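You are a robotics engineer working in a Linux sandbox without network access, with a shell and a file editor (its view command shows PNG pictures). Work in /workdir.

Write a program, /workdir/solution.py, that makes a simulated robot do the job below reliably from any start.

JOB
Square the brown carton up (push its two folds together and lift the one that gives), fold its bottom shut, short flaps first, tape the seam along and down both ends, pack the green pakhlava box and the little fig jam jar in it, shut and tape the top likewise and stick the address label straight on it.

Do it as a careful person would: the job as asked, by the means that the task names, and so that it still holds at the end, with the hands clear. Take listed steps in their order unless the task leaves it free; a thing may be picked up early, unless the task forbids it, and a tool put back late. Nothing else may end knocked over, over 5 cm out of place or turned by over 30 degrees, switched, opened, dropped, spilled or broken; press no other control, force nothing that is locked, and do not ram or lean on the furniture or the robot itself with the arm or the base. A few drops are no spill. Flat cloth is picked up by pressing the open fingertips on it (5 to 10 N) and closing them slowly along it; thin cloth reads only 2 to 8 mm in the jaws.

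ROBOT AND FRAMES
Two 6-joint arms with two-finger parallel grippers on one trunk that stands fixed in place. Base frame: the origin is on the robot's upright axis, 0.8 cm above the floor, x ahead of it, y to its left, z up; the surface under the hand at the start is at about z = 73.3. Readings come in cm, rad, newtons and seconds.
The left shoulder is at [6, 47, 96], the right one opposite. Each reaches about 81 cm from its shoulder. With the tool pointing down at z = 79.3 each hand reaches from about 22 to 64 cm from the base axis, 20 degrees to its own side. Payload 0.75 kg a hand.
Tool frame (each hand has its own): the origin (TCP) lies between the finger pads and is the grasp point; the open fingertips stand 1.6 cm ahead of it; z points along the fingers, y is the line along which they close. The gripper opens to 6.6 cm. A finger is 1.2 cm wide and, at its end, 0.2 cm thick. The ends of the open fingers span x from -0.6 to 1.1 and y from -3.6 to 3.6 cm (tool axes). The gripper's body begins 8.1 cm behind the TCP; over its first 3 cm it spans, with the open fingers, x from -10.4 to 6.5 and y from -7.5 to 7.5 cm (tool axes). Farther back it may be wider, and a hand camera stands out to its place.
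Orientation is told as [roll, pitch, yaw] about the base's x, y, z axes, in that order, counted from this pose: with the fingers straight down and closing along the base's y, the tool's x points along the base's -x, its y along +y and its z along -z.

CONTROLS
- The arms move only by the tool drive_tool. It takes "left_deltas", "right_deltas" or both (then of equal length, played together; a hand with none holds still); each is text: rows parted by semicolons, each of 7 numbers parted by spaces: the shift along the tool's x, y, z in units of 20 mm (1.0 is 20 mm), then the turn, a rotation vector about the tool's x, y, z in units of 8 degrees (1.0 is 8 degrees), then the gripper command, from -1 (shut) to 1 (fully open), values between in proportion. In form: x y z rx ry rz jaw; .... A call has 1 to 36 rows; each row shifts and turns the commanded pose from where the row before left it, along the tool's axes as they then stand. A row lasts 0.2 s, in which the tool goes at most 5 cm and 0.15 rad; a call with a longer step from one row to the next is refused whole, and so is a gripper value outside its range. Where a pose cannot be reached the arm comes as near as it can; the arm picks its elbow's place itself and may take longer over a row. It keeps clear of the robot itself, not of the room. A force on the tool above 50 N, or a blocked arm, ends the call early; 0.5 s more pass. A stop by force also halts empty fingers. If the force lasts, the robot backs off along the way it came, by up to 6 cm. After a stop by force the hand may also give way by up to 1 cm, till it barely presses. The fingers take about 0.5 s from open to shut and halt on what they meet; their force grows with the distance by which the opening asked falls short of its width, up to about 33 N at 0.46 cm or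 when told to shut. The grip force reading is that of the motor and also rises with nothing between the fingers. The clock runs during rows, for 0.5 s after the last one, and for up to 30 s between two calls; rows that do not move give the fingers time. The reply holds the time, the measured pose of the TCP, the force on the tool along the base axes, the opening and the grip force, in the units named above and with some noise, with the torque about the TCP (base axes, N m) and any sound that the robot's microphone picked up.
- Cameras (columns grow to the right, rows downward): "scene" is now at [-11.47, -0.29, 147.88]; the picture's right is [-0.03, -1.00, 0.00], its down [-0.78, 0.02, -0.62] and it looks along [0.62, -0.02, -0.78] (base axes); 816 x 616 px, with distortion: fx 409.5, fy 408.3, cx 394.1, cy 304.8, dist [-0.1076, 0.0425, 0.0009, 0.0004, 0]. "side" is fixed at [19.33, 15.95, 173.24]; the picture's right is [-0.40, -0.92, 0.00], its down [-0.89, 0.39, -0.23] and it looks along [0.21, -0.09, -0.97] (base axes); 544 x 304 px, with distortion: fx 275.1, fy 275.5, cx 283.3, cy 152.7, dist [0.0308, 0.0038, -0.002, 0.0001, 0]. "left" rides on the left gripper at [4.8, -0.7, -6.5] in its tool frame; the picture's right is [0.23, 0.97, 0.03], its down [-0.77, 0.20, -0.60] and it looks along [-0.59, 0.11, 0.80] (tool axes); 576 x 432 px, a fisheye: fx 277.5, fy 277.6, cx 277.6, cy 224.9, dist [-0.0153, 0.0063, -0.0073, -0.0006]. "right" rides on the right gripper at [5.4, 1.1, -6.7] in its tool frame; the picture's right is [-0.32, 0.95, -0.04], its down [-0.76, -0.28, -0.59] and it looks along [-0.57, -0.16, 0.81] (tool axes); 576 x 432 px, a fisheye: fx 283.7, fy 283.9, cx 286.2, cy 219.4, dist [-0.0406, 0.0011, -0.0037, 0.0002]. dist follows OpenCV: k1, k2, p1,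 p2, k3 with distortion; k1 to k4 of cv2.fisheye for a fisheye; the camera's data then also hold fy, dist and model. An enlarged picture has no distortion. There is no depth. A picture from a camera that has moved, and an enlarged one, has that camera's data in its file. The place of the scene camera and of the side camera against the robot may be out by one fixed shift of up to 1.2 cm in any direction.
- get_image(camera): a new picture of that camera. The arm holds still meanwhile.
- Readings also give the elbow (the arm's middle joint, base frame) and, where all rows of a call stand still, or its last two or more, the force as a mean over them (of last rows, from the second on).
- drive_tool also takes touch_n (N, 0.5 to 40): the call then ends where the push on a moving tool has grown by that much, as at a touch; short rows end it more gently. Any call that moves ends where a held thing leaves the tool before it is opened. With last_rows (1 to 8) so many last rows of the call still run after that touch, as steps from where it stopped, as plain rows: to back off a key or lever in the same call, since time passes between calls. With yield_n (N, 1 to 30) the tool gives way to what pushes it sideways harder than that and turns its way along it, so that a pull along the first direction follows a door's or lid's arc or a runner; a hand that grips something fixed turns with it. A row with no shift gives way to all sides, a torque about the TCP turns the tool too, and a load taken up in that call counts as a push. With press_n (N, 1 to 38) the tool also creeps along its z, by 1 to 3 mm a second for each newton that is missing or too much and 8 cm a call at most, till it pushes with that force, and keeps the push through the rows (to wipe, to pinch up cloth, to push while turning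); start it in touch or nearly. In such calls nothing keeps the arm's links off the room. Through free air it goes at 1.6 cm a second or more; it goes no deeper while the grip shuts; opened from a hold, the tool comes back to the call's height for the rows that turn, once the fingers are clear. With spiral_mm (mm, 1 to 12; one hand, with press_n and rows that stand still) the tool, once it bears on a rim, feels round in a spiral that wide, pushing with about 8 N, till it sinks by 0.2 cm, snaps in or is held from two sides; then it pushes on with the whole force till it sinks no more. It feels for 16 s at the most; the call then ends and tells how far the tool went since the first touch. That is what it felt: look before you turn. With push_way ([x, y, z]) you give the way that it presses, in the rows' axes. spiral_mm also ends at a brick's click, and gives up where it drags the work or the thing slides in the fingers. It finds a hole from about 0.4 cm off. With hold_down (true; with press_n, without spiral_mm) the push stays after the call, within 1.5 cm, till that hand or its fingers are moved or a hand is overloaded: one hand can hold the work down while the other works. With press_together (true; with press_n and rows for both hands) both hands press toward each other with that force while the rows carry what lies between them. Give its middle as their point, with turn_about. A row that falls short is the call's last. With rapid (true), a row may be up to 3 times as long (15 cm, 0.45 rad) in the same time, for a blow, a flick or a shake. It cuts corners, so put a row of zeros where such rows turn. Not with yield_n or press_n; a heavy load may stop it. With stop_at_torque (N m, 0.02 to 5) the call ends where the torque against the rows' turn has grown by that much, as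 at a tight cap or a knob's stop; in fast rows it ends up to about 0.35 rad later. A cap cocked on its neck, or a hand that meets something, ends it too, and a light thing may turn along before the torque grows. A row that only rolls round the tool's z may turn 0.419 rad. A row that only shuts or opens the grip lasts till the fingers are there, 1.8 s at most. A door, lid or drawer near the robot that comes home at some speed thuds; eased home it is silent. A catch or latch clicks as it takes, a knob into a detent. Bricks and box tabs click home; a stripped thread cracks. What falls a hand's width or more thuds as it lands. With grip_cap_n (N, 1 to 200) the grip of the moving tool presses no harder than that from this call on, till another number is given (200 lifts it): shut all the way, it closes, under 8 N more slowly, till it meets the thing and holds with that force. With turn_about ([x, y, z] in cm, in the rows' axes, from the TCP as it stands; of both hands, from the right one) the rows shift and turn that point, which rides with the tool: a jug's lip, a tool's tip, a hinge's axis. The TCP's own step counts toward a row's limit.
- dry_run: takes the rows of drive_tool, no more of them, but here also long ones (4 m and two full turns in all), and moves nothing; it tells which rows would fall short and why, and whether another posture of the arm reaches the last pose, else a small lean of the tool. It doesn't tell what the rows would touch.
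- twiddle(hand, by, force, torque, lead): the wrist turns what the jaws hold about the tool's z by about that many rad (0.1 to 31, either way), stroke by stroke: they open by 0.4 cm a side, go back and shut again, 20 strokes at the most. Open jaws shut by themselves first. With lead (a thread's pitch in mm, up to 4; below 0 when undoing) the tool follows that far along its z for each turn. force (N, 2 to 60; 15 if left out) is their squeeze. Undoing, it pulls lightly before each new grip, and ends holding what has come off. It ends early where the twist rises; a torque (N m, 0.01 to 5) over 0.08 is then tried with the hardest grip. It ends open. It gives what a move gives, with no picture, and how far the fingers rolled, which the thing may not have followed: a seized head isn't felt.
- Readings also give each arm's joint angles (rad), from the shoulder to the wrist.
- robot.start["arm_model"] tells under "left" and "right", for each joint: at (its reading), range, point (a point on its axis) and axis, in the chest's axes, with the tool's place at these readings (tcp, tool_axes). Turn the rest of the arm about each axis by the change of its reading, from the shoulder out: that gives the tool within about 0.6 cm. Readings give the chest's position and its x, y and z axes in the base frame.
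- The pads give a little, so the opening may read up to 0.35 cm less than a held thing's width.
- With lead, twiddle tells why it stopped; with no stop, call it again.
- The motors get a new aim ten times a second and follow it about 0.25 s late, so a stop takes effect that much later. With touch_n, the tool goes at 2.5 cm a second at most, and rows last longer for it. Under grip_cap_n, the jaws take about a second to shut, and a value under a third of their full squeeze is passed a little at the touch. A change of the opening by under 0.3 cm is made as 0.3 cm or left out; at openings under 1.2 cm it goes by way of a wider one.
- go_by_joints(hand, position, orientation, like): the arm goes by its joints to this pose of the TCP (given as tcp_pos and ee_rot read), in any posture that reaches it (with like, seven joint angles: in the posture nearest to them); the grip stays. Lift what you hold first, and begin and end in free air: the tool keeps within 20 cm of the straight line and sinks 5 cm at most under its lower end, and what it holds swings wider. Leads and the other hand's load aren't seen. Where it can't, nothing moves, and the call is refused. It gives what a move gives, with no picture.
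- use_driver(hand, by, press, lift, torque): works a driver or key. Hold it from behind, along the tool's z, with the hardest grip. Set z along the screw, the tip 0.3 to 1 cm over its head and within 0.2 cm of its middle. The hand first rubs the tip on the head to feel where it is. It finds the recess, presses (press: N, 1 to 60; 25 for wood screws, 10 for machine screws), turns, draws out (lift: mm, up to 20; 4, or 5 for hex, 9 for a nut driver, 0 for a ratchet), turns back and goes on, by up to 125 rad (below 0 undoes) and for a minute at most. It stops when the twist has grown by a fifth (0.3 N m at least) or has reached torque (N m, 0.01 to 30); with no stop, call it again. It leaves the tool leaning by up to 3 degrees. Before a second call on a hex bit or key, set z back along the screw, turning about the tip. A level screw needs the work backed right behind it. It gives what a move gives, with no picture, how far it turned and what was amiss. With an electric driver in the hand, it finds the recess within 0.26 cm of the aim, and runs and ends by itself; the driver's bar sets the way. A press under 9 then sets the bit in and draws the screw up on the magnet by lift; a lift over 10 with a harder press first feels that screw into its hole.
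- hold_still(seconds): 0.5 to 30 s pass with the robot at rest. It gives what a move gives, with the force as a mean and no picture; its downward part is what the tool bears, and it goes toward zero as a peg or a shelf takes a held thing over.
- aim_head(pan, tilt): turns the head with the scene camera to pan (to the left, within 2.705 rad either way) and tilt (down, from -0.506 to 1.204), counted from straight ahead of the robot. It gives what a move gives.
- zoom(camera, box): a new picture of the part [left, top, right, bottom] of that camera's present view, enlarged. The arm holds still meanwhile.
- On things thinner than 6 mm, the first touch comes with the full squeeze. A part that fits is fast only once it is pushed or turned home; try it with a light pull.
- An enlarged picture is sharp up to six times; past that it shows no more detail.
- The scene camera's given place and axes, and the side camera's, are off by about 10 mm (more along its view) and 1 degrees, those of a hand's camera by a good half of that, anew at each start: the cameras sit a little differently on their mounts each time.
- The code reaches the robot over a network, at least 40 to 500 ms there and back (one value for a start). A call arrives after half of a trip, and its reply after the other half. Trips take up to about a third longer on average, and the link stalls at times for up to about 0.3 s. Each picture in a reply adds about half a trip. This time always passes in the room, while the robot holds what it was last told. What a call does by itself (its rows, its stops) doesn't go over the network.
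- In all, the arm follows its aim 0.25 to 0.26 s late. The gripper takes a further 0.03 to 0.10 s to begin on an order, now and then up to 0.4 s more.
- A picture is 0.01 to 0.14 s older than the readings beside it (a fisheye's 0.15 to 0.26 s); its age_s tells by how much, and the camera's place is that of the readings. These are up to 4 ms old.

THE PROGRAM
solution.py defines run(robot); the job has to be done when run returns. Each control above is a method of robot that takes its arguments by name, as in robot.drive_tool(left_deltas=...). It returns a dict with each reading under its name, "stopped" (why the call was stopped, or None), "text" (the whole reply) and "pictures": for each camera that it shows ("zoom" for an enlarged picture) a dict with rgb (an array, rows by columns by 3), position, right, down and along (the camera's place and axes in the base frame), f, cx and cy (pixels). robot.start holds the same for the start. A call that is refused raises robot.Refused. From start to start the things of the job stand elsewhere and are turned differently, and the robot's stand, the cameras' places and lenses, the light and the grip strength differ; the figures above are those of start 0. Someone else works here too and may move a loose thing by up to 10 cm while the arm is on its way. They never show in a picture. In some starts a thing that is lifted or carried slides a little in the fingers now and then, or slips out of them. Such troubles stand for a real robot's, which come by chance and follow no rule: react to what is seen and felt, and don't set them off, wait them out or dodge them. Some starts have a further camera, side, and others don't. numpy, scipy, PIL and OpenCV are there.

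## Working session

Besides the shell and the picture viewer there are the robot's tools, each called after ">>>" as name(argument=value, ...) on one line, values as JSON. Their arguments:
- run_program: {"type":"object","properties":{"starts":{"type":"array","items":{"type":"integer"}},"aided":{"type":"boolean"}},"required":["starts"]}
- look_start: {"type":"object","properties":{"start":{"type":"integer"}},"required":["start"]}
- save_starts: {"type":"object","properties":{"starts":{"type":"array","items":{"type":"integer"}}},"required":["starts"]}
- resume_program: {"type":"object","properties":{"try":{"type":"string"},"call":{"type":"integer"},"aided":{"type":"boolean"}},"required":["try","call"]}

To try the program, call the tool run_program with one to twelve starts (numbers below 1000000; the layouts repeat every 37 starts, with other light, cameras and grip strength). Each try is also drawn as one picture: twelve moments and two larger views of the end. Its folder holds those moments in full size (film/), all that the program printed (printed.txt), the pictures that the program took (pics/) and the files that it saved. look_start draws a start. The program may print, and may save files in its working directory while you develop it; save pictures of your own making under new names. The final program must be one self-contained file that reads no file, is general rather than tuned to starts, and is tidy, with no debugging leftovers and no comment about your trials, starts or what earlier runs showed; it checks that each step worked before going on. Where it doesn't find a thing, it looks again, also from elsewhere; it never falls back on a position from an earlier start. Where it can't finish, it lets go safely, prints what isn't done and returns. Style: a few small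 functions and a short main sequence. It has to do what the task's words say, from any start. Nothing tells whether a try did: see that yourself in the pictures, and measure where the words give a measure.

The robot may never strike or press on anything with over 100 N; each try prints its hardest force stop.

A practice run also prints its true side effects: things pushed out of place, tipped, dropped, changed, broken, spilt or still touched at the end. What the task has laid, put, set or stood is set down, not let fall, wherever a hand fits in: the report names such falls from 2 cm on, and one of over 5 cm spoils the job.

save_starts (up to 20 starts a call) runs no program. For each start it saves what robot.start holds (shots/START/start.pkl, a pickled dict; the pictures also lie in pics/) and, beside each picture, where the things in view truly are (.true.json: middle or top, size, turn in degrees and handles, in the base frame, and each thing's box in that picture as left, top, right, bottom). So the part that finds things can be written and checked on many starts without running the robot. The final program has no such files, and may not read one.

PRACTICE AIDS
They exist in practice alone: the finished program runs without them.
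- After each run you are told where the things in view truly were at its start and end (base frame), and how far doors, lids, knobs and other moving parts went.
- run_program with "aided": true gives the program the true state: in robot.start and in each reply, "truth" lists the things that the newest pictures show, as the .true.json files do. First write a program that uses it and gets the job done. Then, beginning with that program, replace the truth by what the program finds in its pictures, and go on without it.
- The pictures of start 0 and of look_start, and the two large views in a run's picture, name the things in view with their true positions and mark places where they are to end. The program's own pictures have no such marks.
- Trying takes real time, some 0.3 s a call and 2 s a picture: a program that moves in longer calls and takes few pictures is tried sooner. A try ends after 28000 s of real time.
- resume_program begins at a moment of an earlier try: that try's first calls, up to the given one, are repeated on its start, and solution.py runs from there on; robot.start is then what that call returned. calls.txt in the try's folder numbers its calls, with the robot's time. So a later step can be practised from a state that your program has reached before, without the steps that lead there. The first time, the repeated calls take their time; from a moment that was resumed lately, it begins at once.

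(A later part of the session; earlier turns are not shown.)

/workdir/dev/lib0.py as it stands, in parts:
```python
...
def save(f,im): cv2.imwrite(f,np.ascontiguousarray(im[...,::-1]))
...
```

```bash
cd /workdir && cat src/e_steps.py | sed -n 1,2000p | grep -n "^def \|^class " 
```

```text
17:def inward(k, x, y, z, dip):
21:def padded_tip(k, x, y, z, dip):
26:def above(poses, height):
32:def pair(frame, poses_of, jaw=None):
36:def at_fold(k, x, z, dip=None):
42:def on_tube(k, angle):
47:def at_end_wall(k, yaw, turned, gap=0):
52:def at_short_flap(k, angle):
56:def at_long_flap(k, angle):
60:def inside_long_flap(k, angle):
64:def pinching_long_flap(k, angle, back=0):
68:def on_short_flaps(y):
89:def gun_at(stations):
94:def on_label(x, y, height):
98:def item_grip(name, size):
105:def room(hand, frames, poses, blocks=(), jaw=0):
112:def roomiest(*rooms):
116:def tumbling(hand, frames):
121:def tumbling_room(hand, frames, blocks):
125:def footprint(frames, half_length, half_width):
130:def from_edge(job, frames):
134:def lacking_turn(flats):
139:def opening_rooms(job, flats, drifts):
146:def choose_spots(job):
168:def rise(job, height, *hands, back=0):
172:def close_in(job, name, ways_for):
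187:def calibrate(job):
213:def get_ready(job):
221:def touch_down(job, hand, pose, height):
232:def feel_table(job):
244:def survey(job):
261:def turn_flat_carton(job):
285:def draw_nearer(job):
303:def open_carton(job):
351:def bend_past_square(job):
364:def square_up(job):
378:def tumble(job, quarters):
410:def turn_to(job, stance):
420:def fetch_back(job):
427:def fold_short_flaps(job):
443:def crease_long_flap(job, k):
477:def shut_long_flaps(job):
493:def grip_gun(job, poses, force=200):
500:def tip_gun_back(job, frame):
508:def hoist_gun_back(job, frame, flip):
523:def drag_gun_nearer(job):
539:def right_gun(job):
555:def take_gun(job):
567:def set_down(job, hand, frame):
578:def lay_gun(job, frame):
586:def move_gun_aside(job):
605:def lay_tape(job):
649:def tape_seam(job):
660:def spread_long_flaps(job):
672:def slide_to(job, goal):
688:def take_item(job, name):
712:def move_jar_aside(job):
726:def put_in(job, name):
737:def pack(job, name):
747:def take_label(job):
770:def lay_label(job):
780:def press_label(job):
792:def back_off(job):
807:def attempt(job, step, *arguments):
819:def give_up(job):
828:def shutting(end):
856:def run(robot):
```

```bash
cd /workdir && sed -n 94,104p src/e_steps.py && sed -n 660,880p src/e_steps.py && sed -n 245,345p runs/138_start1005/calls.txt | cut -c1-60 | paste - - - - ; cat runs/138_start1005/printed.txt; ls runs/138_start1005/pics/*.png | sed 's/.*\///' | tr '\n' ' '
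```

```text
def on_label(x, y, height):
    return shift(*place(LABEL_SEAT)) @ aim(x, y, np.add(height, 0.2), 130, 65)


def item_grip(name, size):
    return aim(0.3, 0, size[Z] - 1.7, 0, 87) if name == BOX else aim(0.5, 0, size[Z] - 1.7, 0, 63)


# ------------------------------------------------------------------ choosing among places


def spread_long_flaps(job):
    """Bends the long top flaps outward to make way for the hand."""
    arms = job.arms
    arms.glide(close_in(job, CARTON, lambda _: pair(job.rim, lambda k: above(inside_long_flap(k, 20), 6), 0)))
    arms.insist(pair(job.rim, lambda k: inside_long_flap(k, np.array([-10, -20, -30, -38]))))
    arms.wait(4)
    arms.glide(pair(job.rim, lambda k: above(inside_long_flap(k, 0), 6)[::-1]))
    job.upper_flaps[LONG_FLAPS] = -17
    if not is_spread(job):
        raise Trouble("the long flaps did not stay spread")


def slide_to(job, goal):
    """Pushes the carton along its length with the open fingers of one hand, which also turn it as wanted."""
    distance = place(inv(find(job, CARTON)) @ goal)[X]
    if abs(distance) > 1.5:
        hand, other = HANDS if distance > 0 else HANDS[::-1]
        k = SIDES[hand]
        poses = inward(k, -k * (END + np.array([3.4, 1.9, 0.4, 3.4])), 0, [15, 8.7, 8.7, 15], 49)
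        job.park(other)
        close_in(job, CARTON, lambda carton: {hand: Way(carton @ poses, WIDE_OPEN)})
        end = goal @ shift(y=place(inv(goal) @ job.carton)[Y])
        job.arms.move(hand, np.array([job.carton, job.carton, end, end]) @ poses, speed=6)
        job.carton = end
        if abs(place(inv(find(job, CARTON)) @ end)[X]) > 3:
            raise Trouble("the carton did not slide to its place")


def take_item(job, name):
    """One finger goes down beside the thing and feels up to it; then the hand rights itself and the other passes it."""
    def to_item(frame):
        width, grip = job.things[name].size[Y], item_grip(name, job.things[name].size)
        turn, side = grid((0, 180) if name == BOX else np.arange(0, 360, 15), (-1, 1))
        finger = shift(y=side * WIDE_OPEN / 2)[:, None]
        gaps, tilts = np.array([1.2, 1.2, 0, 0, (WIDE_OPEN - width) / 2]), np.array([22, 22, 22, 0, 0])
        pivots = shift(0, side[:, None] * (width / 2 + gaps), place(grip)[Z] + np.array([3.7, 0, 0, 0, 0]))
        poses = frame @ spin(Z, turn)[:, None] @ pivots @ spin(X, -side[:, None] * tilts) @ shift(z=-place(grip)[Z]) @ inv(finger) @ grip
        others = [PLATFORM, *BODY, *job.blocks(CARTON, *set(job.things) - {name})]
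        twist = abs(postures(LEFT, poses[:, -1])[0][0][:, [3, 5]]).sum(1)
        best = roomiest(*(room(LEFT, poses[:, i], shift(), others, WIDE_OPEN) for i in range(5)), 4 - twist / 40)
        return {LEFT: Way(poses[best], WIDE_OPEN)}

    arms = job.arms
    arms.glide(close_in(job, name, to_item), speed=5)
    size = job.things[name].size
    if abs(arms.grip(LEFT, 0, 6 if name == BOX else 20) - size[Y]) > 0.9:
        raise Trouble(f"the fingers missed the {name}")
    balls = np.array([(x * (size[X] - size[Y]) / 2, 0, size[Z] / 2, 3.3) for x in (-1, 0, 1)])
    arms[LEFT].load = Load(name, job.things.pop(name), item_grip(name, size), 0.15, balls)
    rise(job, 9, LEFT)


def move_jar_aside(job):
    """Sets the jar down farther to the left if it crowds the place for the carton."""
    arm = job.arms[LEFT]
    if clearance(footprint(job.pack_spot, END, SIDE), job.blocks(JAR)) < 2:
        take_item(job, JAR)
    if arm.load.name:
        x, y, yaw = grid(np.arange(32, 50, 2), np.arange(18, 42, 2), np.arange(-75, 1, 15))
        spots, others = spot(x, y, job.table, yaw), [PLATFORM, *BODY, *job.blocks(BOX, LABEL)]
        set_down(job, LEFT, spots[roomiest(room(LEFT, spots, [arm.load.grip], others, WIDE_OPEN), clearance(footprint(spots, 4, 4), others),
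                                           from_edge(job, spots) - 4, 4 - abs(y - 27) / 6 - abs(yaw + 30) / 30)])
        find(job, JAR)
    choose_spots(job)


def put_in(job, name):
    arms, thing = job.arms, job.arms[LEFT].load.thing
    lead = np.array([1, 1, 0.8, 0, 0]) * (2 if name == BOX else -1.5)
    poses = shift(lead, 0, [21, 14, 8, 4.5, 0]) @ SEATS[name] @ spin(Y, [-16, -11, -5, 0, 0]) @ item_grip(name, thing.size)
    ways = close_in(job, CARTON, lambda carton: {LEFT: Way(carton @ poses)})
    arms.glide(ways, speed=6)
    arms[LEFT].load, job.things[name] = NO_LOAD, thing
    arms.grip(LEFT, WIDE_OPEN)
    arms.move(LEFT, ways[LEFT].poses[::-1])


def pack(job, name):
    if not job.arms[LEFT].load.name and not (job.retry and is_packed(job, name)):
        take_item(job, name)
    if job.arms[LEFT].load.name:
        put_in(job, name)
    if not is_packed(job, name):
        raise Trouble(f"the {name} does not show in the carton")
    del job.things[name]


def take_label(job):
    """Pinches the label where it overhangs its feeder and draws it off."""
    def to_label(label):
        grips = LABEL_PINCH @ aim(0, 0, 0, np.arange(-30, -9, 5), 22, -90)
        best = roomiest(room(LEFT, label @ grips, shift(z=[0, -4]), [PLATFORM, *BODY, *job.blocks(CARTON)], 3),
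                        room(LEFT, label @ drawn[1] @ grips, shift(), BODY),
                        room(LEFT, job.rim @ LABEL_LAYING[1] @ grips, shift(), job.blocks(CARTON)),
                        room(LEFT, job.rim @ LABEL_SEAT @ grips, shift()))
        back = shift(*-4 * grips[best, :2, Z])
        return {LEFT: Way(label @ shift(y=0.3 * job.retry) @ above([back, shift()], 5) @ grips[best], 3)}

    arms, drawn = job.arms, shift(0, [-2.5, -5, -2], [0.8, 5, 15])
    ways = close_in(job, LABEL, to_label)
    label = job.things[LABEL]
    grip = inv(label.frame) @ ways[LEFT].poses[-1]
    arms.glide(ways, speed=6)
    arms.grip(LEFT, 0)
    arms.move(LEFT, label.frame @ drawn @ grip, speed=5)
    if not feeder_is_bare(job):
        raise Trouble("the fingers missed the label")
    arms[LEFT].load = Load(LABEL, label, grip, 0, np.array([(0, 0, -1, 4), (0, 2, -3, 4)]))


def lay_label(job):
    """The label's end hangs down, so it is laid on backward, trailing. The right hand tacks it before the left one lets go."""
    arms, laying = job.arms, LABEL_LAYING @ job.arms[LEFT].load.grip
    close_in(job, CARTON, lambda _: {LEFT: Way(job.rim @ laying), RIGHT: Way(job.rim @ on_label(16, 0, 8), 3)})
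    arms.move(LEFT, job.rim @ laying, speed=3)
    arms.move(RIGHT, job.rim @ on_label(2.5, 0.5, [4.5, 0]), push=np.outer([0, 6], DOWN))
    arms.move(LEFT, job.rim @ shift(z=0.5) @ laying[-1] @ shift(z=[0, 0, 0, 0, -7]), 1.3, speed=3)
    arms[LEFT].load = NO_LOAD


def press_label(job):
    """Dabs the label down all over, as wiping would drag the carton along."""
    xs, ys, heights = grid((3.2, 0, -3.2), (1.6, -1.6), (2, 0, 0, 2))
    rise(job, 5, back=3)
    job.park(LEFT)
    job.arms.glide(close_in(job, CARTON, lambda _: {RIGHT: Way(job.rim @ on_label(xs, ys, heights), 3, np.outer(heights == 0, 5 * DOWN))}), 5)
    check_label(job, LABEL_SEAT)


# ------------------------------------------------------------------ the job


def back_off(job):
    """After a mishap: takes note of what has slipped out, and frees the hands from the work."""
    for hand, arm in job.arms.items():
        if arm.lost_load:
            job.things[arm.load.name], arm.load = arm.load.thing, NO_LOAD
        if not arm.load.name and arm.opening > arm.jaw + 0.15:
            with suppress(Trouble):
                job.arms.grip(hand, min(arm.opening + 2, WIDE_OPEN))
    for hand, arm in job.arms.items():
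        with suppress(Trouble, job.robot.Refused):
            rise(job, 5, hand, back=5)
            if arm.adrift:
                job.arms.settle(arm)


def attempt(job, step, *arguments):
    """Does the step, and again, a little differently, where it goes wrong."""
    troubles = []
    for job.retry in (0, 1, 2, 3, 4, 1, 2, 3):
        try:
            return step(job, *arguments)
        except (Trouble, job.robot.Refused) as trouble:
            troubles.append(trouble)
            back_off(job)
    raise Trouble(troubles[0])


def give_up(job):
    """Puts back what the hands hold and takes them clear."""
    for hand, arm in job.arms.items():
        with suppress(Trouble, job.robot.Refused):
            if arm.load.name:
                set_down(job, hand, arm.load.thing.frame)
            job.park(hand)


def shutting(end):
    return [(f"fold the {end}'s short flaps", fold_short_flaps),
            (f"crease the {end}'s far flap", crease_long_flap, 1),
            (f"crease the {end}'s near flap", crease_long_flap, -1),
            (f"press the {end} shut", shut_long_flaps),
            (f"tape the {end}", tape_seam)]


STEPS = [("match the camera to the arms", get_ready),
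         ("find the things", survey),
         ("make room for the left hand", move_jar_aside),
         ("make room for the right hand", move_gun_aside),
         ("square the carton up", square_up),
         ("stand it bottom up", turn_to, BOTTOM_UP),
         *shutting("bottom"),
         ("lay it on its side", turn_to, TOP_NEAR),
         ("stand it upright", turn_to, TOP_UP),
         ("slide it toward the goods", lambda job: slide_to(job, job.pack_spot)),
         ("open it wide", spread_long_flaps),
         (f"pack the {BOX}", pack, BOX),
         (f"pack the {JAR}", pack, JAR),
         ("slide it back", lambda job: slide_to(job, job.work_spot)),
         *shutting("top"),
         ("take the label", take_label),
         ("lay it on the carton", lay_label),
         ("press it down", press_label)]


def run(robot):
    job = Job(robot)
    for done, (_, *step) in enumerate(STEPS):
        try:
            attempt(job, *step)
        except Trouble as trouble:
            give_up(job)
            print(f"Stopped: {trouble}. Not done: {'; '.join(name for name, *_ in STEPS[done:])}.")
            return
    print("The carton is packed, taped at both ends and labelled.")
245 600.8 s drive_tool	246 602.0 s drive_tool	247 603.0 s drive_tool	248 603.9 s drive_tool
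249 608.5 s hold_still	250 610.7 s drive_tool	251 615.7 s drive_tool	252 615.7 s zoom
253 618.4 s zoom	254 618.5 s zoom	255 623.4 s drive_tool	256 623.5 s zoom
257 631.2 s drive_tool	258 634.8 s drive_tool	259 636.1 s drive_tool	260 637.9 s drive_tool
261 639.5 s drive_tool	262 642.1 s drive_tool	263 642.1 s zoom	264 644.5 s zoom
265 644.7 s zoom	266 647.8 s drive_tool	267 647.8 s zoom	268 651.5 s drive_tool
269 651.5 s zoom	270 654.9 s drive_tool	271 656.5 s drive_tool	272 658.5 s drive_tool
273 658.6 s zoom	274 661.2 s zoom	275 661.3 s zoom	276 664.2 s drive_tool
277 664.3 s zoom	278 667.9 s drive_tool	279 667.9 s zoom	280 671.3 s drive_tool
281 672.9 s drive_tool	282 674.9 s drive_tool	283 674.9 s zoom	284 677.5 s zoom
285 677.6 s zoom	286 680.5 s drive_tool	287 680.6 s zoom	288 684.1 s drive_tool
289 684.2 s zoom	290 687.6 s drive_tool	291 689.2 s drive_tool	292 691.2 s drive_tool
293 691.2 s zoom	294 693.9 s zoom	295 694.0 s zoom	296 697.1 s drive_tool
297 697.2 s zoom	298 700.9 s drive_tool	299 701.0 s zoom	300 705.0 s drive_tool
301 705.0 s zoom	302 707.2 s zoom	303 711.5 s drive_tool	304 711.5 s zoom
305 715.1 s drive_tool	306 715.1 s zoom	307 718.4 s drive_tool	308 720.0 s drive_tool
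309 722.1 s drive_tool	310 722.1 s zoom	311 724.8 s zoom	312 725.0 s zoom
313 727.8 s drive_tool	314 727.8 s zoom	315 731.2 s drive_tool	316 731.2 s zoom
317 734.5 s drive_tool	318 736.0 s drive_tool	319 738.0 s drive_tool	320 738.1 s zoom
321 740.9 s zoom	322 741.0 s zoom	323 743.6 s drive_tool	324 743.6 s zoom
325 747.0 s drive_tool	326 747.1 s zoom	327 750.4 s drive_tool	328 752.0 s drive_tool
329 753.9 s drive_tool	330 754.0 s zoom	331 756.4 s zoom	332 756.5 s zoom
333 759.3 s drive_tool	334 759.3 s zoom	335 762.9 s drive_tool	336 762.9 s zoom
337 766.3 s drive_tool	338 767.8 s drive_tool	339 769.8 s drive_tool	340 771.0 s drive_tool
Stopped: the fingers missed the green pakhlava box. Not done: pack the green pakhlava box; pack the little fig jam jar; slide it back; fold the top's short flaps; crease the top's far flap; crease the top's near flap; press the top shut; tape the top; take the label; lay it on the carton; press it down.
000_left.png 000_right.png 000_scene.png 000_side.png 002_scene.png 010_zoom.png 011_zoom.png 015_zoom.png 016_zoom.png 020_zoom.png 021_zoom.png 023_zoom.png 024_zoom.png 028_zoom.png 029_zoom.png 032_zoom.png 033_zoom.png 035_zoom.png 036_zoom.png 038_zoom.png 039_zoom.png 042_zoom.png 043_zoom.png 044_zoom.png 046_zoom.png 047_zoom.png 048_zoom.png 050_zoom.png 052_zoom.png 053_zoom.png 054_zoom.png 074_zoom.png 075_zoom.png 076_zoom.png 078_zoom.png 079_zoom.png 080_zoom.png 084_zoom.png 095_zoom.png 096_zoom.png 097_zoom.png 101_zoom.png 132_zoom.png 133_zoom.png 136_zoom.png 143_zoom.png 144_zoom.png 145_zoom.png 147_zoom.png 149_zoom.png 162_zoom.png 163_zoom.png 164_zoom.png 166_zoom.png 178_zoom.png 179_zoom.png 180_zoom.png 182_zoom.png 191_zoom.png 192_zoom.png 194_zoom.png 196_zoom.png 207_zoom.png 208_zoom.png 211_zoom.png 216_zoom.png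 219_zoom.png 220_zoom.png 223_zoom.png 232_zoom.png 234_zoom.png 247_zoom.png 249_zoom.png 250_zoom.png 252_zoom.png 253_zoom.png 257_zoom.png 263_zoom.png 264_zoom.png 265_zoom.png 268_zoom.png 274_zoom.png 275_zoom.png 276_zoom.png 278_zoom.png 281_zoom.png 283_zoom.png 284_zoom.png 286_zoom.png 296_zoom.png 297_zoom.png 298_zoom.png 300_zoom.png 308_zoom.png 309_zoom.png 310_zoom.png 312_zoom.png 314_zoom.png 318_zoom.png 319_zoom.png 320_zoom.png 322_zoom.png 324_zoom.png 328_zoom.png 329_zoom.png 331_zoom.png 333_zoom.png 335_zoom.png 339_zoom.png 340_zoom.png 341_zoom.png 343_zoom.png 345_zoom.png 347_zoom.png 348_zoom.png 350_zoom.png 353_zoom.png 357_zoom.png 358_zoom.png 359_zoom.png 361_zoom.png 363_zoom.png 367_zoom.png 368_zoom.png 369_zoom.png 371_zoom.png 373_zoom.png 378_zoom.png 379_zoom.png 380_zoom.png 382_zoom.png 384_zoom.png 
```

View /workdir/runs/138_start1005/film.png

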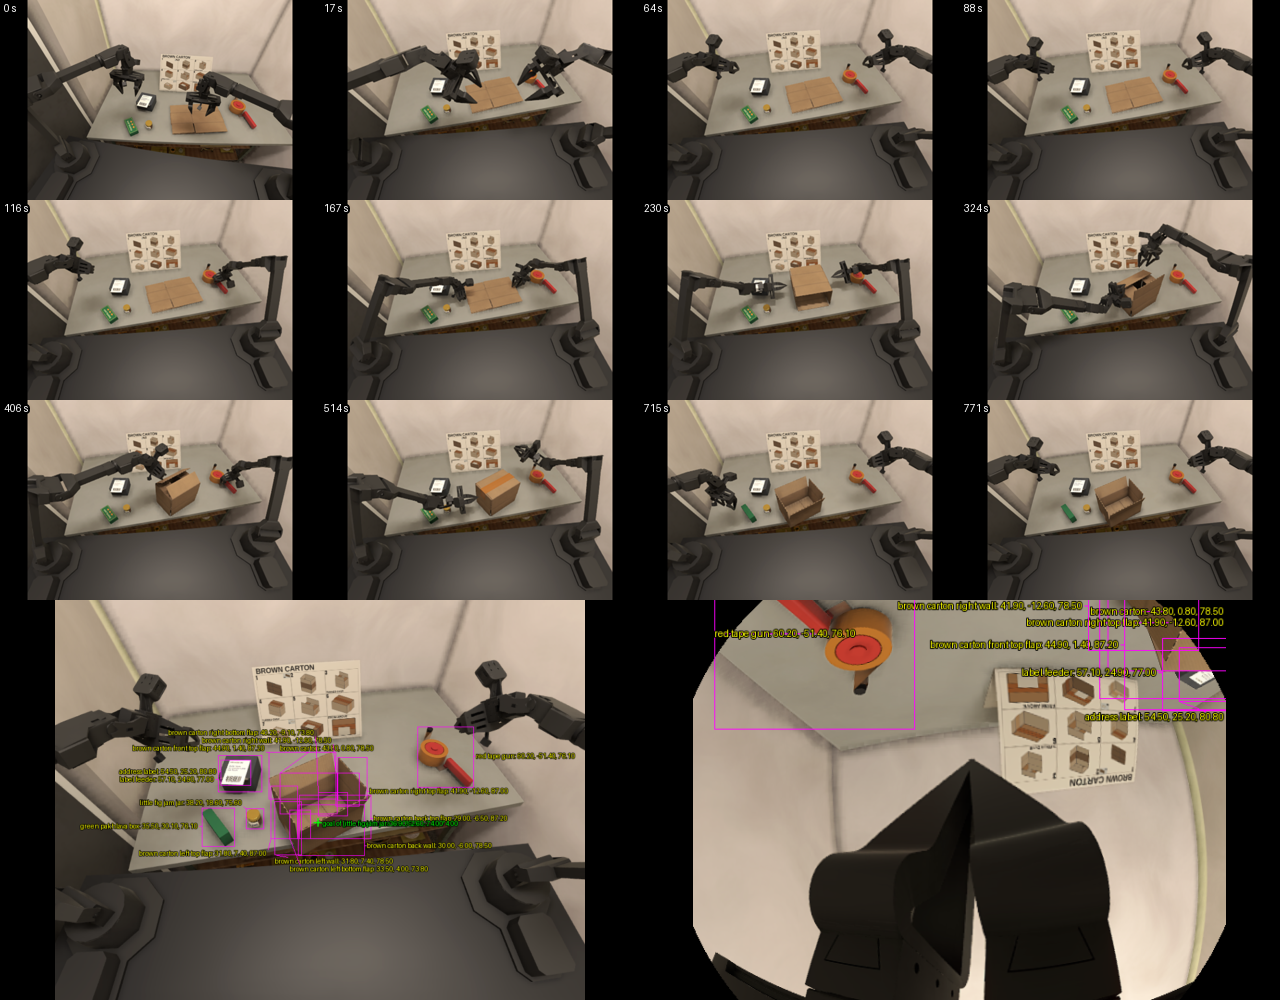

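```bash
cd /workdir && cat > /tmp/mont.py <<'E'
import sys
from PIL import Image, ImageDraw
out, W, cols = sys.argv[1], int(sys.argv[2]), int(sys.argv[3])
fs = sys.argv[4:]
H = W*3//4
rows = -(-len(fs)//cols)
M = Image.new('RGB', (W*cols, H*rows))
for i, f in enumerate(fs):
    im = Image.open(f).convert('RGB'); im.thumbnail((W, H))
    ImageDraw.Draw(im).text((3, 3), f.split('/')[-3][-9:] + ' ' + f.split('/')[-1], fill=(255, 255, 0))
    M.paste(im, (i % cols*W, i//cols*H))
M.save(out)
E
P=runs/138_start1005/pics; python3 /tmp/mont.py /tmp/m1.png 400 4 $(for n in 296 297 298 300 308 309 310 312 314 318 319 320; do echo $P/${n}_zoom.png; done); cat src/c_things.py; sed -n 168,186p src/e_steps.py; sed -n 105,116p src/e_steps.py
```

```text
# ------------------------------------------------------------------ the things of the job

BOX, JAR, GUN, LABEL, CARTON = "green pakhlava box", "little fig jam jar", "red tape gun", "address label", "brown carton"
SIZES = {BOX: (12, 5.5, 3.35), JAR: (4.5, 4.5, 5), GUN: (30.7, 12.5, 5.8), LABEL: (7.6, 11.4, 0)}  # the jar's is its lid's width
LONG, SHORT, WALL, FLAP, CARD = 22, 15, 10.1, 7.7, 0.4  # the carton's inner sizes
END, SIDE = LONG / 2 + CARD, SHORT / 2 + CARD
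FOLD, BRIM = (LONG + SHORT) / 2, WALL / 2 + FLAP  # half its length and width when flat
BOTTOM_NEAR, BOTTOM_UP, TOP_NEAR, TOP_UP = range(1, 5)  # the carton's stances, a quarter turn apart
MIDDLE_HEIGHT = {BOTTOM_NEAR: SIDE, BOTTOM_UP: BRIM + 0.1, TOP_NEAR: SIDE, TOP_UP: WALL / 2 + 0.2}
BOTTOM, TOP = range(2)
SHORT_FLAPS, LONG_FLAPS = slice(0, 2), slice(2, 4)  # of an end's left, right, far and near flap
ROLLER = shift(14.15, -5.05, 2.9)  # in the frame of the gun as it lies, x from its handle forward
GUN_PARTS = [Block(shift(-8.9, -1.75), (13, 2.4, 4.7)), Block(shift(3.55, 0.65), (11, 7.5, 5.8)),
             Block(shift(3.55, 0.65), (7.5, 11, 5.8)), Block(shift(12, -3.5), (7, 6, 5.8))]
GUN_BALLS = np.array([(-13.5, -1.75, 2.9, 2.2), (-9.5, -1.75, 2.9, 2.2), (13.5, -4.3, 2.9, 2.9)]
                     + [(3.55 + 3 * cos(angle), 0.65 + 3 * sin(angle), 2.9, 2.9) for angle in range(0, 360, 60)])
# The red handle and hub, then the roll and the roller with the blade.
GUN_OUTLINE = [corners((12.7, 1.9, 3.2)) + (-8.95, -1.8, 1.3), drum(3.7, 5.3, 5.4) + (3.55, 0.65, 0),
               drum(5.5, 0.5, 5.3) + (3.55, 0.65, 0), np.vstack([drum(1.2, 0.5, 5.3) + (14.15, -5.05, 0), drum(0.1, 0.5, 5.3) + (12.5, -2.7, 0)])]
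GUN_PLATE = [(-4, -3.6, 0), (-4, 2.1, 0), (6.6, 2, 0), (14.6, -5.1, 0), (13.9, -6.1, 0)]
# How the gun may come to rest after a fall, from a frame on the table under it.
ON_PLATE, ON_EDGE, UPSIDE_DOWN = shift(z=[0, 4.4, 5.55]) @ spin(Y, [0, -6.5, -4]) @ spin(X, [0, 90, 180])
FEEDER = Block(shift(0, 2.6, -7.5), (12, 11.8, 7.5))  # in the frame of the label
FEEDER_OUTLINE = corners((11.7, 10.8, 7.5)) + (0, 3, -7.5)


def carton_parts(stance, angle, flaps):
    """The corners of the carton's body and of each flap, from the table under its middle; angle is that between its walls."""
    lean, depth = SHORT / 2 * cos(angle), SHORT / 2 * sin(angle)
    middle = shift(z=depth + CARD if stance % 2 else MIDDLE_HEIGHT[stance]) @ spin(X, -90 * stance)
    walls = middle @ spot([-LONG / 2, LONG / 2, -lean, lean], [0, 0, depth, -depth], 0, [270 - angle, 90 - angle, 90, -90])
    sheets = np.array([corners((CARD, width, 1)) + (CARD / 2, 0, 0) for width in (SHORT, SHORT, LONG, LONG)])
    parts = [np.vstack(carried(walls, (sheets - (0, 0, 0.5)) * (1, 1, WALL)))]
    for end, angles in ((-1, flaps[BOTTOM, [0, 1, 3, 2]]), (1, flaps[TOP])):
        hinges = walls @ shift(z=end * (WALL / 2 - np.array([CARD, CARD, 0, 0]))) @ spin(Y, -end * angles)
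        parts += list(carried(hinges, sheets * (1, 0.96, end * FLAP)))
    return parts


class Job:
    """The robot and all that is known of the work."""

    def __init__(self, robot):
        self.robot, self.arms = robot, Arms(robot)
        self.table = 74  # to within a cm or two, until it is measured
        self.grey = self.edge = None  # the table's colour and near edge
        self.lens, self.mount = None, np.eye(4)  # the scene camera, and its true place against the stated one
        self.things, self.limits = {}, []
        self.carton, self.stance, self.angle, self.flaps = None, BOTTOM_NEAR, 2, np.zeros((2, 4))
        self.work_spot = self.pack_spot = None
        self.gun_places = []  # where it was found, then where it was laid aside
        self.retry = 0  # which variant of the present step is being tried

    @property
    def rim(self):
        """The carton's frame at the upper edge of its walls."""
        return self.carton @ shift(z=MIDDLE_HEIGHT[self.stance] + WALL / 2)

    @property
    def flat(self):
        """The frame that the lying carton would have if it sank flat."""
        return self.carton @ shift(SHORT / 2 * (1 - cos(self.angle)))

    @property
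    def upper_end(self):
        return TOP if self.stance == TOP_UP else BOTTOM

    @property
    def upper_flaps(self):
        return self.flaps[self.upper_end]

    def note(self, name, frame):
        self.things[name] = self.things[name]._replace(frame=frame)

    def blocks(self, *names):
        found = []
        for name in names:
            if name == CARTON and self.carton is not None:
                extent = abs(np.vstack(carton_parts(self.stance, self.angle, self.flaps))).max(0)
                found.append(Block(self.carton, extent * (2, 2, 1)))
            elif name in self.things:
                thing = self.things[name]
                parts = {GUN: GUN_PARTS, LABEL: [FEEDER, Block(shift(), thing.size)]}.get(name, [Block(shift(), thing.size)])
                found += [Block(thing.frame @ part.frame, part.size) for part in parts]
        return found

    def travel(self, ways):
        room = [Block(shift(), (300, 300, self.table)), PLATFORM, *BODY, *self.limits]
        self.arms.travel(ways, room + self.blocks(CARTON, *self.things))

    def park(self, *hands):
        self.travel({hand: Way(aim(42, 34 * SIDES[hand] - 4, self.table + 32, -20 * SIDES[hand], 45)) for hand in hands or HANDS})


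def rise(job, height, *hands, back=0):
    job.arms.glide({hand: Way(shift(z=height) @ job.arms[hand].at @ shift(z=-back)) for hand in hands or HANDS}, speed=10)


def close_in(job, name, ways_for):
    """Takes the hands to the start of their ways at a thing, following it if it has been moved meanwhile."""
    frame = find(job, name)
    for _ in range(4):
        ways = ways_for(frame)
        job.travel(ways)
        before, reached, frame = frame, [arm.joints for arm in job.arms.values()], find(job, name)
        change = difference(frame, before)
        if norm(change[:3]) < 1.2 and norm(change[3:]) < 6:
            if not np.allclose(reached, [arm.joints for arm in job.arms.values()]):
                job.travel(ways)
            return {hand: way._replace(poses=frame @ inv(before) @ way.poses) for hand, way in ways.items()}
    raise Trouble(f"the {name} does not stay in its place")


def room(hand, frames, poses, blocks=(), jaw=0):
    """For each frame, the least reach or clearance that the hand has to spare at the poses in it."""
    poses = frames[:, None] @ poses
    reach = postures(hand, poses)[1].max(0)
    return (np.minimum(reach, clearance(balls_at(poses, hand_balls(jaw)), blocks)) if blocks else reach).min(1)


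def roomiest(*rooms):
    return np.exp(-np.array(rooms)).sum(0).argmin()


def tumbling(hand, frames):
```

View /tmp/m1.png

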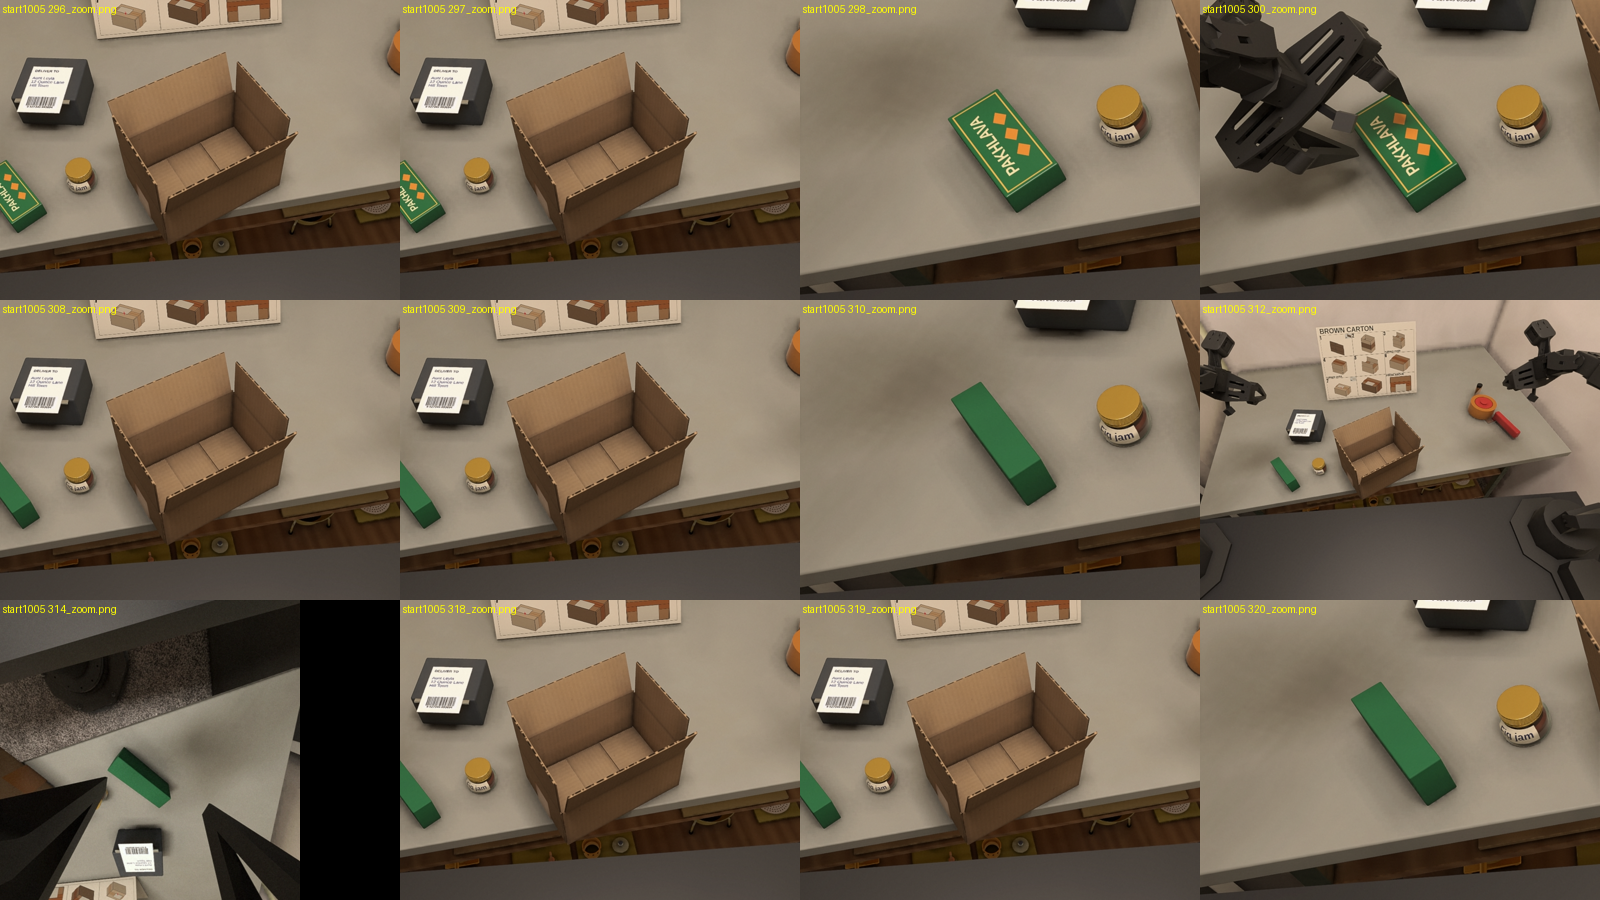

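```bash
cd /workdir && cat src/d_vision.py
```

```text
# ------------------------------------------------------------------ pictures

Picture = namedtuple("Picture", "rgb frame focus centre grey")  # grey: the table's colour
# Colours: the least and the most hue, saturation and brightness, all against the table's.
BROWN, RED = ((20, 0.17, -1.3), (85, 0.62, 0.4)), ((-35, 0.5, -1.2), (39, 3, 0.7))
GREEN, YELLOW = ((110, 0.25, -1.7), (180, 3, 0.4)), ((63, 0.55, -1), (100, 3, 0.6))
DARK, WARM = ((-180, 0, -5), (180, 0.5, -0.38)), ((-35, 0.22, -1.2), (85, 3, 0.7))
FINGER = np.array([(side * x, y, -depth) for depth, x, thickness in ((0, 0.5, 0.1), (0.3, 0.6, 0.11), (5.7, 2.4, 1.9))
                   for side in (-1, 1) for y in (0, thickness)])


def camera_frame(shot):
    return np.vstack([np.transpose([shot[key] for key in ("right", "down", "along", "position")]), [0, 0, 0, 1]])


def blur(image, sigma):
    return cv2.GaussianBlur(np.float32(image), (0, 0), sigma)


def look(job, point, half):
    """An enlarged picture from the scene camera, about 2 * half wide at the point."""
    lens, (x, y, depth) = job.lens, carried(inv(camera_frame(job.lens) @ job.mount), [point])[0]
    middle = np.array([x, y]) / depth * lens["f"] * (1 + lens["dist"][0] * (x * x + y * y) / depth ** 2)
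    size = np.array(lens["rgb"].shape[1::-1]) - 1
    reach = np.minimum(half * lens["f"] / depth * np.array([1, 0.75]), size / 2)
    middle = np.clip(middle + (lens["cx"], lens["cy"]), reach, size - reach)
    shot = job.robot.zoom(camera="scene", box=[int(edge) for edge in (*middle - reach, *middle + reach)])["pictures"]["zoom"]
    return Picture(blur(shot["rgb"], 1), camera_frame(shot) @ job.mount, shot["f"], (shot["cx"], shot["cy"]), job.grey)


def look_at(job, name):
    frame, size = job.blocks(CARTON)[0] if name == CARTON else job.things[name]
    return look(job, place(frame @ shift(z=size[Z] / 2)), 19 if max(size) < 20 else 32)


def overview(job):
    return look(job, (45, -10, job.table), 72)


def look_by_hand(job, hand):
    """An enlarged picture from a hand's camera, whose place is corrected by where the fingertips show."""
    arm, shot = job.arms[hand], job.robot.zoom(camera=hand, box=[96, 16, 480, 304])["pictures"]["zoom"]
    rgb, frame = blur(shot["rgb"], 1), arm.at @ TIPS_TO_TCP @ inv(arm.tcp(arm.measured)) @ camera_frame(shot)
    picture, errors = Picture(rgb, frame, shot["f"], (shot["cx"], shot["cy"]), table_colour(rgb)), []
    for tip, pixel in see_fingertips(picture, arm, 25):
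        known, ray = place(arm.at @ shift(*tip) - frame), rays(picture, pixel)
        errors.append(known - ray * (known @ ray) / (ray @ ray))
    return picture._replace(frame=shift(*np.mean(errors, 0)) @ frame) if errors else picture


def seen_from(frame, picture):
    return picture._replace(frame=inv(frame) @ picture.frame)


def project(picture, points):
    view = (np.asarray(points) - place(picture.frame)) @ picture.frame[:3, :3]
    return view[..., :2] / np.maximum(view[..., 2:], 1) * picture.focus + picture.centre


def rays(picture, pixels):
    return np.insert((pixels - np.array(picture.centre)) / picture.focus, 2, 1, axis=-1) @ picture.frame[:3, :3].T


def level_with(picture, pixel, height):
    """The point at that height which the pixel shows."""
    ray = rays(picture, pixel)
    return place(picture.frame) + ray * (height - place(picture.frame)[Z]) / ray[Z]


def colours_at(picture, xs, ys, zs):
    pixels = np.clip(project(picture, np.column_stack(grid(xs, ys, zs))), 0, np.array(picture.rgb.shape[1::-1]) - 1)
    return picture.rgb[tuple(np.int32(pixels).T[::-1])]


def table_colour(colours):
    return np.median(colours[colours.min(-1) >= np.median(colours.min(-1))], 0)


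def tints(picture):
    red, green, blue = np.moveaxis(np.log((picture.rgb + 4) / (picture.grey + 4)), -1, 0)
    return np.dstack([atan(green - blue, red - green), np.hypot(green - blue, red - green), np.max([red, green, blue], 0)])


def evidence(job, picture, colour):
    """1 where the picture shows the colour, -1 where it is plain, and near 0 where the colour could be hidden."""
    tint = tints(picture)
    plain = (tint[..., 1] < 0.17) * np.interp(tint[..., 2], [-0.9, -0.5], [0, 1])
    across = np.cross(place(job.edge - picture.frame), job.edge[:3, Y])
    over_table = rays(picture, np.dstack(np.indices(plain.shape)[::-1])) @ across > 0
    return np.float32(np.where(cv2.inRange(tint, *np.array(colour)) * over_table, 1, -np.maximum(plain, 0.1)))


def silhouette(picture, parts, holes=()):
    """Where the picture would show these convex parts."""
    canvas = np.zeros(picture.rgb.shape[:2], np.float32)
    for i, part in enumerate([*parts, *holes]):
        cv2.fillConvexPoly(canvas, cv2.convexHull(np.int32(project(picture, part) * 16)), float(i < len(parts)), shift=4)
    return canvas


def match(image, shape, pixel, offset, size, sigma, reach):
    """How far the shape's outline around the pixel is shifted in the image, and its contrast there."""
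    edges = cv2.getRectSubPix(blur(shape, sigma) - blur(shape, 2 * sigma), (size, size), pixel.tolist())
    edges *= np.outer(np.hanning(size), np.hanning(size)) ** 0.5
    edges /= np.where(edges > 0, edges[edges > 0].sum(), -edges[edges < 0].sum()) + 1e-3
    contrast = cv2.matchTemplate(cv2.getRectSubPix(image, (size + 2 * reach,) * 2, (pixel + offset).tolist()), edges, cv2.TM_CCORR)
    return offset + np.subtract(cv2.minMaxLoc(contrast)[3], reach), contrast.max()


def best_fit(signs, shape_for, spans):
    """The changes, each within its span, with which the shape best covers the evidence."""
    def cost(shares):
        return 100 * shares @ shares - np.sum(shape_for(*shares * spans) * signs)

    return spans * differential_evolution(cost, [(-1, 1)] * len(spans), x0=np.zeros(len(spans)), popsize=6, maxiter=40,
                                          recombination=0.9, tol=0, polish=False, seed=0).x


def see_fingertips(picture, arm, reach):
    """Each open fingertip that shows clearly within so many pixels of its place: that place in the hand, and its pixel."""
    dark = -np.log(np.clip(picture.rgb.max(2), 60, 130))
    fingers = silhouette(seen_from(arm.at, picture), [(FINGER + (0, arm.opening / 2, 0)) * (1, side, 1) for side in (-1, 1)])
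    rough, _ = match(dark, fingers, project(picture, place(arm.at)), 0, 341, 4, reach)
    for tip in np.array([(0, side * (arm.opening / 2 + 0.05), 0) for side in (-1, 1)]):
        pixel = project(picture, place(arm.at @ shift(*tip)))
        offset, contrast = match(dark, fingers, pixel, rough, 51, 1, 22)
        if contrast > 0.25:
            yield tip, pixel + offset


# ------------------------------------------------------------------ finding things

# outline: gives the parts that have the thing's colour, and the holes in them, for values near one of the guesses
Model = namedtuple("Model", "name frame outline guesses spans")
# The colour that tells a thing (the label by its feeder), how far to either side its turn is sought, and the least contrast.
LOOKS = {CARTON: (BROWN, 45, 0.7), GUN: (RED, 180, 0.68), BOX: (GREEN, 90, 1), JAR: (YELLOW, 0, 1), LABEL: (DARK, 60, 1)}


def carton_model(job, stance):
    def outline(angle, *upper_flaps):
        flaps = job.flaps.copy()
        flaps[job.upper_end] = upper_flaps
        return carton_parts(stance, max(angle, 2), flaps), []

    angles = range(2, 91, 22) if stance == BOTTOM_NEAR else [job.angle]
    spans = [15 * (job.flaps[BOTTOM].min() < 30)] + [0 if stance % 2 else 14] * 4
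    return Model(CARTON, job.carton, outline, [(angle, *job.upper_flaps) for angle in angles], spans)


def thing_model(job, name, leeway):
    def outline(width, height):
        size = job.things[name].size * (width, width, height)
        if name == LABEL:
            return [FEEDER_OUTLINE], [corners(size)]
        return {GUN: GUN_OUTLINE[:2], BOX: [corners(size)], JAR: [drum(0.5, 0.79, 1.12) * size[X]]}[name], []

    return Model(name, job.things[name].frame, outline, [(1, 1)], [leeway, leeway * (name == BOX)])


def locate(job, picture, model):
    """Seeks a thing all over the picture. Returns the contrast along its outline, its frame and the outline's values."""
    def shape(frame, values):
        return silhouette(seen_from(frame, picture), *model.outline(*values))

    def at_pixel(turn, values):
        middle = np.vstack(model.outline(*values)[0]).mean(0)
        height = job.table + middle[Z] + FEEDER.size[Z] * (model.name == LABEL)
        return spot(*level_with(picture, pixel, height), yaw_of(model.frame) + turn) @ shift(*-middle), values

    def changed(x, y, yaw, *changes):
        return rough[0] @ spot(x, y, 0, yaw), np.add(rough[1], changes)

    colour, turns, _ = LOOKS[model.name]
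    signs, pixel = evidence(job, picture, colour), np.array(picture.rgb.shape[1::-1]) / 2
    options = [(turn, values) for turn in range(-turns, turns + 1, 15) for values in model.guesses]
    for reach in (380, 50):
        scale = picture.focus / max(norm(place(at_pixel(*options[0])[0] - picture.frame)), 10)
        found = [(*match(signs, shape(*at_pixel(*option)), pixel, 0, 701, 0.6 * scale, reach), option) for option in options]
        offset, _, option = max(found, key=lambda result: result[1] - abs(result[2][0]) / 1500)
        pixel = pixel + offset
    rough = at_pixel(*option)
    frame, values = changed(*best_fit(signs, lambda *changes: shape(*changed(*changes)), [1.5, 1.5, min(turns, 14), *model.spans]))
    return match(signs, shape(frame, values), pixel, 0, 901, 0.2 * scale, 0)[1], frame, values


def views(job, model):
    """Pictures in which to seek a thing: as the arms stand, with the arms out of the way, and from a hand above it."""
    hand = LEFT if place(model.frame)[Y] > 0 else RIGHT
    yield look_at(job, model.name)
    if model.name in (BOX, JAR) and norm(place(job.arms[hand].at - model.frame)) < 20:
        yield look_by_hand(job, hand)
    job.park()
    yield overview(job)
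    job.travel({hand: Way(spot(*place(model.frame), -25 * SIDES[hand]) @ aim(-9, 0, 20, 0, 90), WIDE_OPEN)})
    yield look_by_hand(job, hand)


def find(job, name, leeway=0):
    """Takes note of where the thing now is and returns its frame; leeway is how much its size may be out by."""
    model = carton_model(job, job.stance) if name == CARTON else thing_model(job, name, leeway)
    for picture in views(job, model):
        contrast, frame, values = locate(job, picture, model)
        if contrast > LOOKS[name][2]:
            if name == CARTON:
                job.carton, job.angle = frame, max(values[0], 2)
            else:
                job.things[name] = Block(frame, job.things[name].size * values[[0, 0, 1]])
            return frame
    raise Trouble(f"the {name} is not to be seen")


def find_stance(job, *stances):
    picture = look_at(job, CARTON)
    job.stance = max(stances, key=lambda stance: locate(job, picture, carton_model(job, stance))[0])
    find(job, CARTON)


def find_flat_carton(job):
    """Seeks it at any turn. The slit between its upper flaps lies nearer to the fold that stays down."""
    def slit_depth(frame):
        xs, ys = (SHORT - LONG) / 2 + np.arange(-2, 2, 0.1), np.arange(WALL / 2 + 1, BRIM - 1, 0.5)
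        shades = np.array([[np.log(colours_at(seen_from(frame, picture), x, side * ys, 1.3) + 4).mean() for side in (-1, 1)] for x in xs])
        return np.sum(np.median(shades, 0) - shades.min(0))

    picture, model = overview(job), carton_model(job, BOTTOM_NEAR)
    job.carton = max((locate(job, picture, model._replace(frame=spin(Z, yaw))) for yaw in (-90, 0)), key=lambda fit: fit[0])[1]
    find(job, CARTON)
    picture = look_at(job, CARTON)
    job.carton = max(job.carton @ spin(Z, [0, 180]), key=slit_depth)


def find_table(job):
    """Takes note of the table's colour and its near edge."""
    def edge(x, yaw):
        return spot(26 + x, -5, job.table, yaw)

    def top(x, yaw):
        return silhouette(picture, [[*carried(edge(x, yaw), [(0, -45, 0), (0, 45, 0)]), (50, -50, job.table), (50, 40, job.table)]])

    picture = overview(job)
    job.grey = table_colour(colours_at(picture, np.arange(33, 67), np.arange(-60, 50), job.table))
    job.edge = edge(*best_fit(np.sign(tints(picture._replace(grey=job.grey))[..., 2] + 0.45), top, [11, 12]))


def find_wall(job):
    """The wall just beyond the table's right edge, which is sought to the right of the tape gun."""
    def contrast(line):
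        inner, outer = (colours_at(seen_from(line, picture), range(-12, 28), y, 0) + 4 for y in (0.8, -0.8))
        return norm(np.tanh(4 * np.log(inner / outer)).mean(0))

    picture, (ys, yaws) = overview(job), grid(np.arange(-50, -20), np.arange(-4, 5))
    edge = max(spot(*place(job.things[GUN].frame), yaw_of(job.edge)) @ spot(0, ys, 0, yaws), key=contrast)
    return Block(edge @ shift(y=-12), (200, 20, 100))


def find_fallen_gun(job):
    """Which way up the tape gun lies, and the frame on the table under it."""
    def tipped(lie):
        handle, hub, plate = (carried(lie, part) for part in (GUN_OUTLINE[0], GUN_OUTLINE[1] - (0, 0, 5), GUN_PLATE))
        return flat._replace(outline=lambda *_: ([handle, hub], [plate]))

    flat = thing_model(job, GUN, 0)
    for picture in views(job, flat):
        fits = [(*locate(job, picture, flat if lie is ON_PLATE else tipped(lie)), lie) for lie in (ON_PLATE, ON_EDGE, UPSIDE_DOWN)]
        contrast, frame, _, lie = max(fits, key=lambda fit: fit[0])
        if contrast > LOOKS[GUN][2]:
            job.note(GUN, frame @ lie)
            return lie, frame
    raise Trouble(f"the {GUN} is not to be seen")


def find_gun_in_hand(job, slide, droop):
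    """Takes note of how the gun has slid and drooped between the pads, by that much at most."""
    def slid(x, z, turn):
        return arm.at @ shift(x, 0, z - 1.5) @ spin(Y, turn) @ shift(z=1.5) @ inv(arm.load.grip)

    def shape(*changes):
        return silhouette(seen_from(slid(*changes), picture), GUN_OUTLINE)

    arm = job.arms[RIGHT]
    picture = look(job, place(slid(0, 0, 0)), 23)
    arm.load = arm.load._replace(grip=inv(slid(*best_fit(evidence(job, picture, WARM), shape, [slide, slide, droop]))) @ arm.at)


def roller_beside_seam(job):
    """How far the roller runs beside the seam on the carton's top, by its black end; 0 if that does not show."""
    arm, half_width = job.arms[RIGHT], place(ROLLER)[Z]
    end = inv(job.rim) @ arm.at @ arm.nose @ shift(z=half_width)
    picture = seen_from(job.rim, look(job, place(job.rim @ end), 17))
    pixel, dark = project(picture, place(end)), -np.log(np.clip(picture.rgb / job.grey, 0.15, 0.5))[..., 0]
    offset, contrast = match(dark, silhouette(seen_from(end, picture), [drum(1.2, 0, 0)]), pixel, 0, 151, 5, 70)
    return level_with(picture, pixel + offset, 1.35)[Y] + half_width if contrast > 0.7 else 0


# ------------------------------------------------------------------ checking the work


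def confirm_flaps(job, which, angle):
    """Takes note of the angle that upper flaps were bent to, unless one of them still shows where it stood."""
    before = job.flaps.copy()
    job.upper_flaps[which] = angle
    find(job, CARTON)
    picture = look_at(job, CARTON)
    signs, picture = evidence(job, picture, BROWN), seen_from(job.carton, picture)
    covered = silhouette(picture, carton_parts(job.stance, job.angle, job.flaps))
    for part in carton_parts(job.stance, job.angle, before):
        if np.sum(signs[silhouette(picture, [part]) > covered] - 0.5) > 400:
            job.flaps = before
            raise Trouble("a flap did not stay as it was bent")


def clear_view(job):
    """A picture of the carton with the arms out of the way."""
    job.park()
    find(job, CARTON)
    return look_at(job, CARTON)


def is_spread(job):
    picture = clear_view(job)
    spread, upright = (silhouette(seen_from(job.carton, picture), carton_parts(job.stance, job.angle, flaps))
                       for flaps in (job.flaps, np.maximum(job.flaps, 0)))
    return np.sum((spread - upright) * evidence(job, picture, BROWN)) > 0


def is_packed(job, name):
    picture = clear_view(job)
    opening = silhouette(seen_from(job.rim, picture), [corners((LONG, SHORT, 0))])
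    return blur(opening * evidence(job, picture, LOOKS[name][0]) > 0, 10).max() > 0.45


def shows_tape(picture, xs, zs):
    """Whether the seam's line is redder there than the card to either side of it."""
    near, middle, far = (np.log(np.median(colours_at(picture, xs, y + np.linspace(-0.8, 0.8, 9), zs), 0) + 4) for y in (-4.8, 0, 4.8))
    return (middle - (near + far) / 2) @ (2, -1, 0) > 0.08


def view_of_right_end(job):
    """The right hand's picture, in the rim's frame, shifted to agree with the carton's far corner."""
    picture = look_by_hand(job, RIGHT)
    signs, picture = evidence(job, picture, WARM), seen_from(job.rim, picture)
    body = silhouette(picture, [corners((2 * END, 2 * SIDE, -2 * BRIM))])
    return picture._replace(centre=picture.centre + match(signs, body, project(picture, (END, 3, -2)), 0, 201, 3, 70)[0])


def check_tape(job):
    """The scene camera sees the seam and the left end wall, the right hand's camera the right one."""
    job.park(LEFT)
    find(job, CARTON)
    scene = seen_from(job.rim, look_at(job, CARTON))
    job.travel({RIGHT: Way(job.rim @ aim(END + 7, -5, 1, 130, 22, -90), WIDE_OPEN)})
    if not all(shows_tape(scene, (x - 0.3, x, x + 0.3), 0.2) for x in range(-10, 11, 2)):
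        raise Trouble("the tape does not cover the seam")
    ends = {-END: scene, END: view_of_right_end(job)}
    if not all(shows_tape(picture, x, (z - 0.3, z, z + 0.3)) for x, picture in ends.items() for z in (-1.5, -3)):
        raise Trouble("the tape does not run down both ends")


def feeder_is_bare(job):
    picture = look_at(job, LABEL)
    bed = silhouette(seen_from(job.things[LABEL].frame, picture), [corners((6, 2, 0)) - (0, 0.8, 0)])
    return np.average(evidence(job, picture, DARK), weights=bed) > -0.4


def check_label(job, seat):
    def shape(x, y, yaw):
        return silhouette(seen_from(seat @ spot(x, y, 0, yaw), picture), [corners(SIZES[LABEL])])

    picture = clear_view(job)
    picture = seen_from(job.rim, picture)
    card = np.median(colours_at(picture, range(-8, 9), (-4.5, -5.5), 0), 0)
    white = np.sign(picture.rgb - 1.3 * card)[..., 2] * silhouette(picture, [corners((2 * END, 2 * SIDE, CARD))])
    x, y, yaw = best_fit(white, shape, [4, 4, 30])
    if np.average(white, weights=shape(x, y, yaw)) < 0.4:
        raise Trouble("the label does not lie on the carton")
    if abs(yaw) > 8:
        raise Trouble("the label is askew")
```

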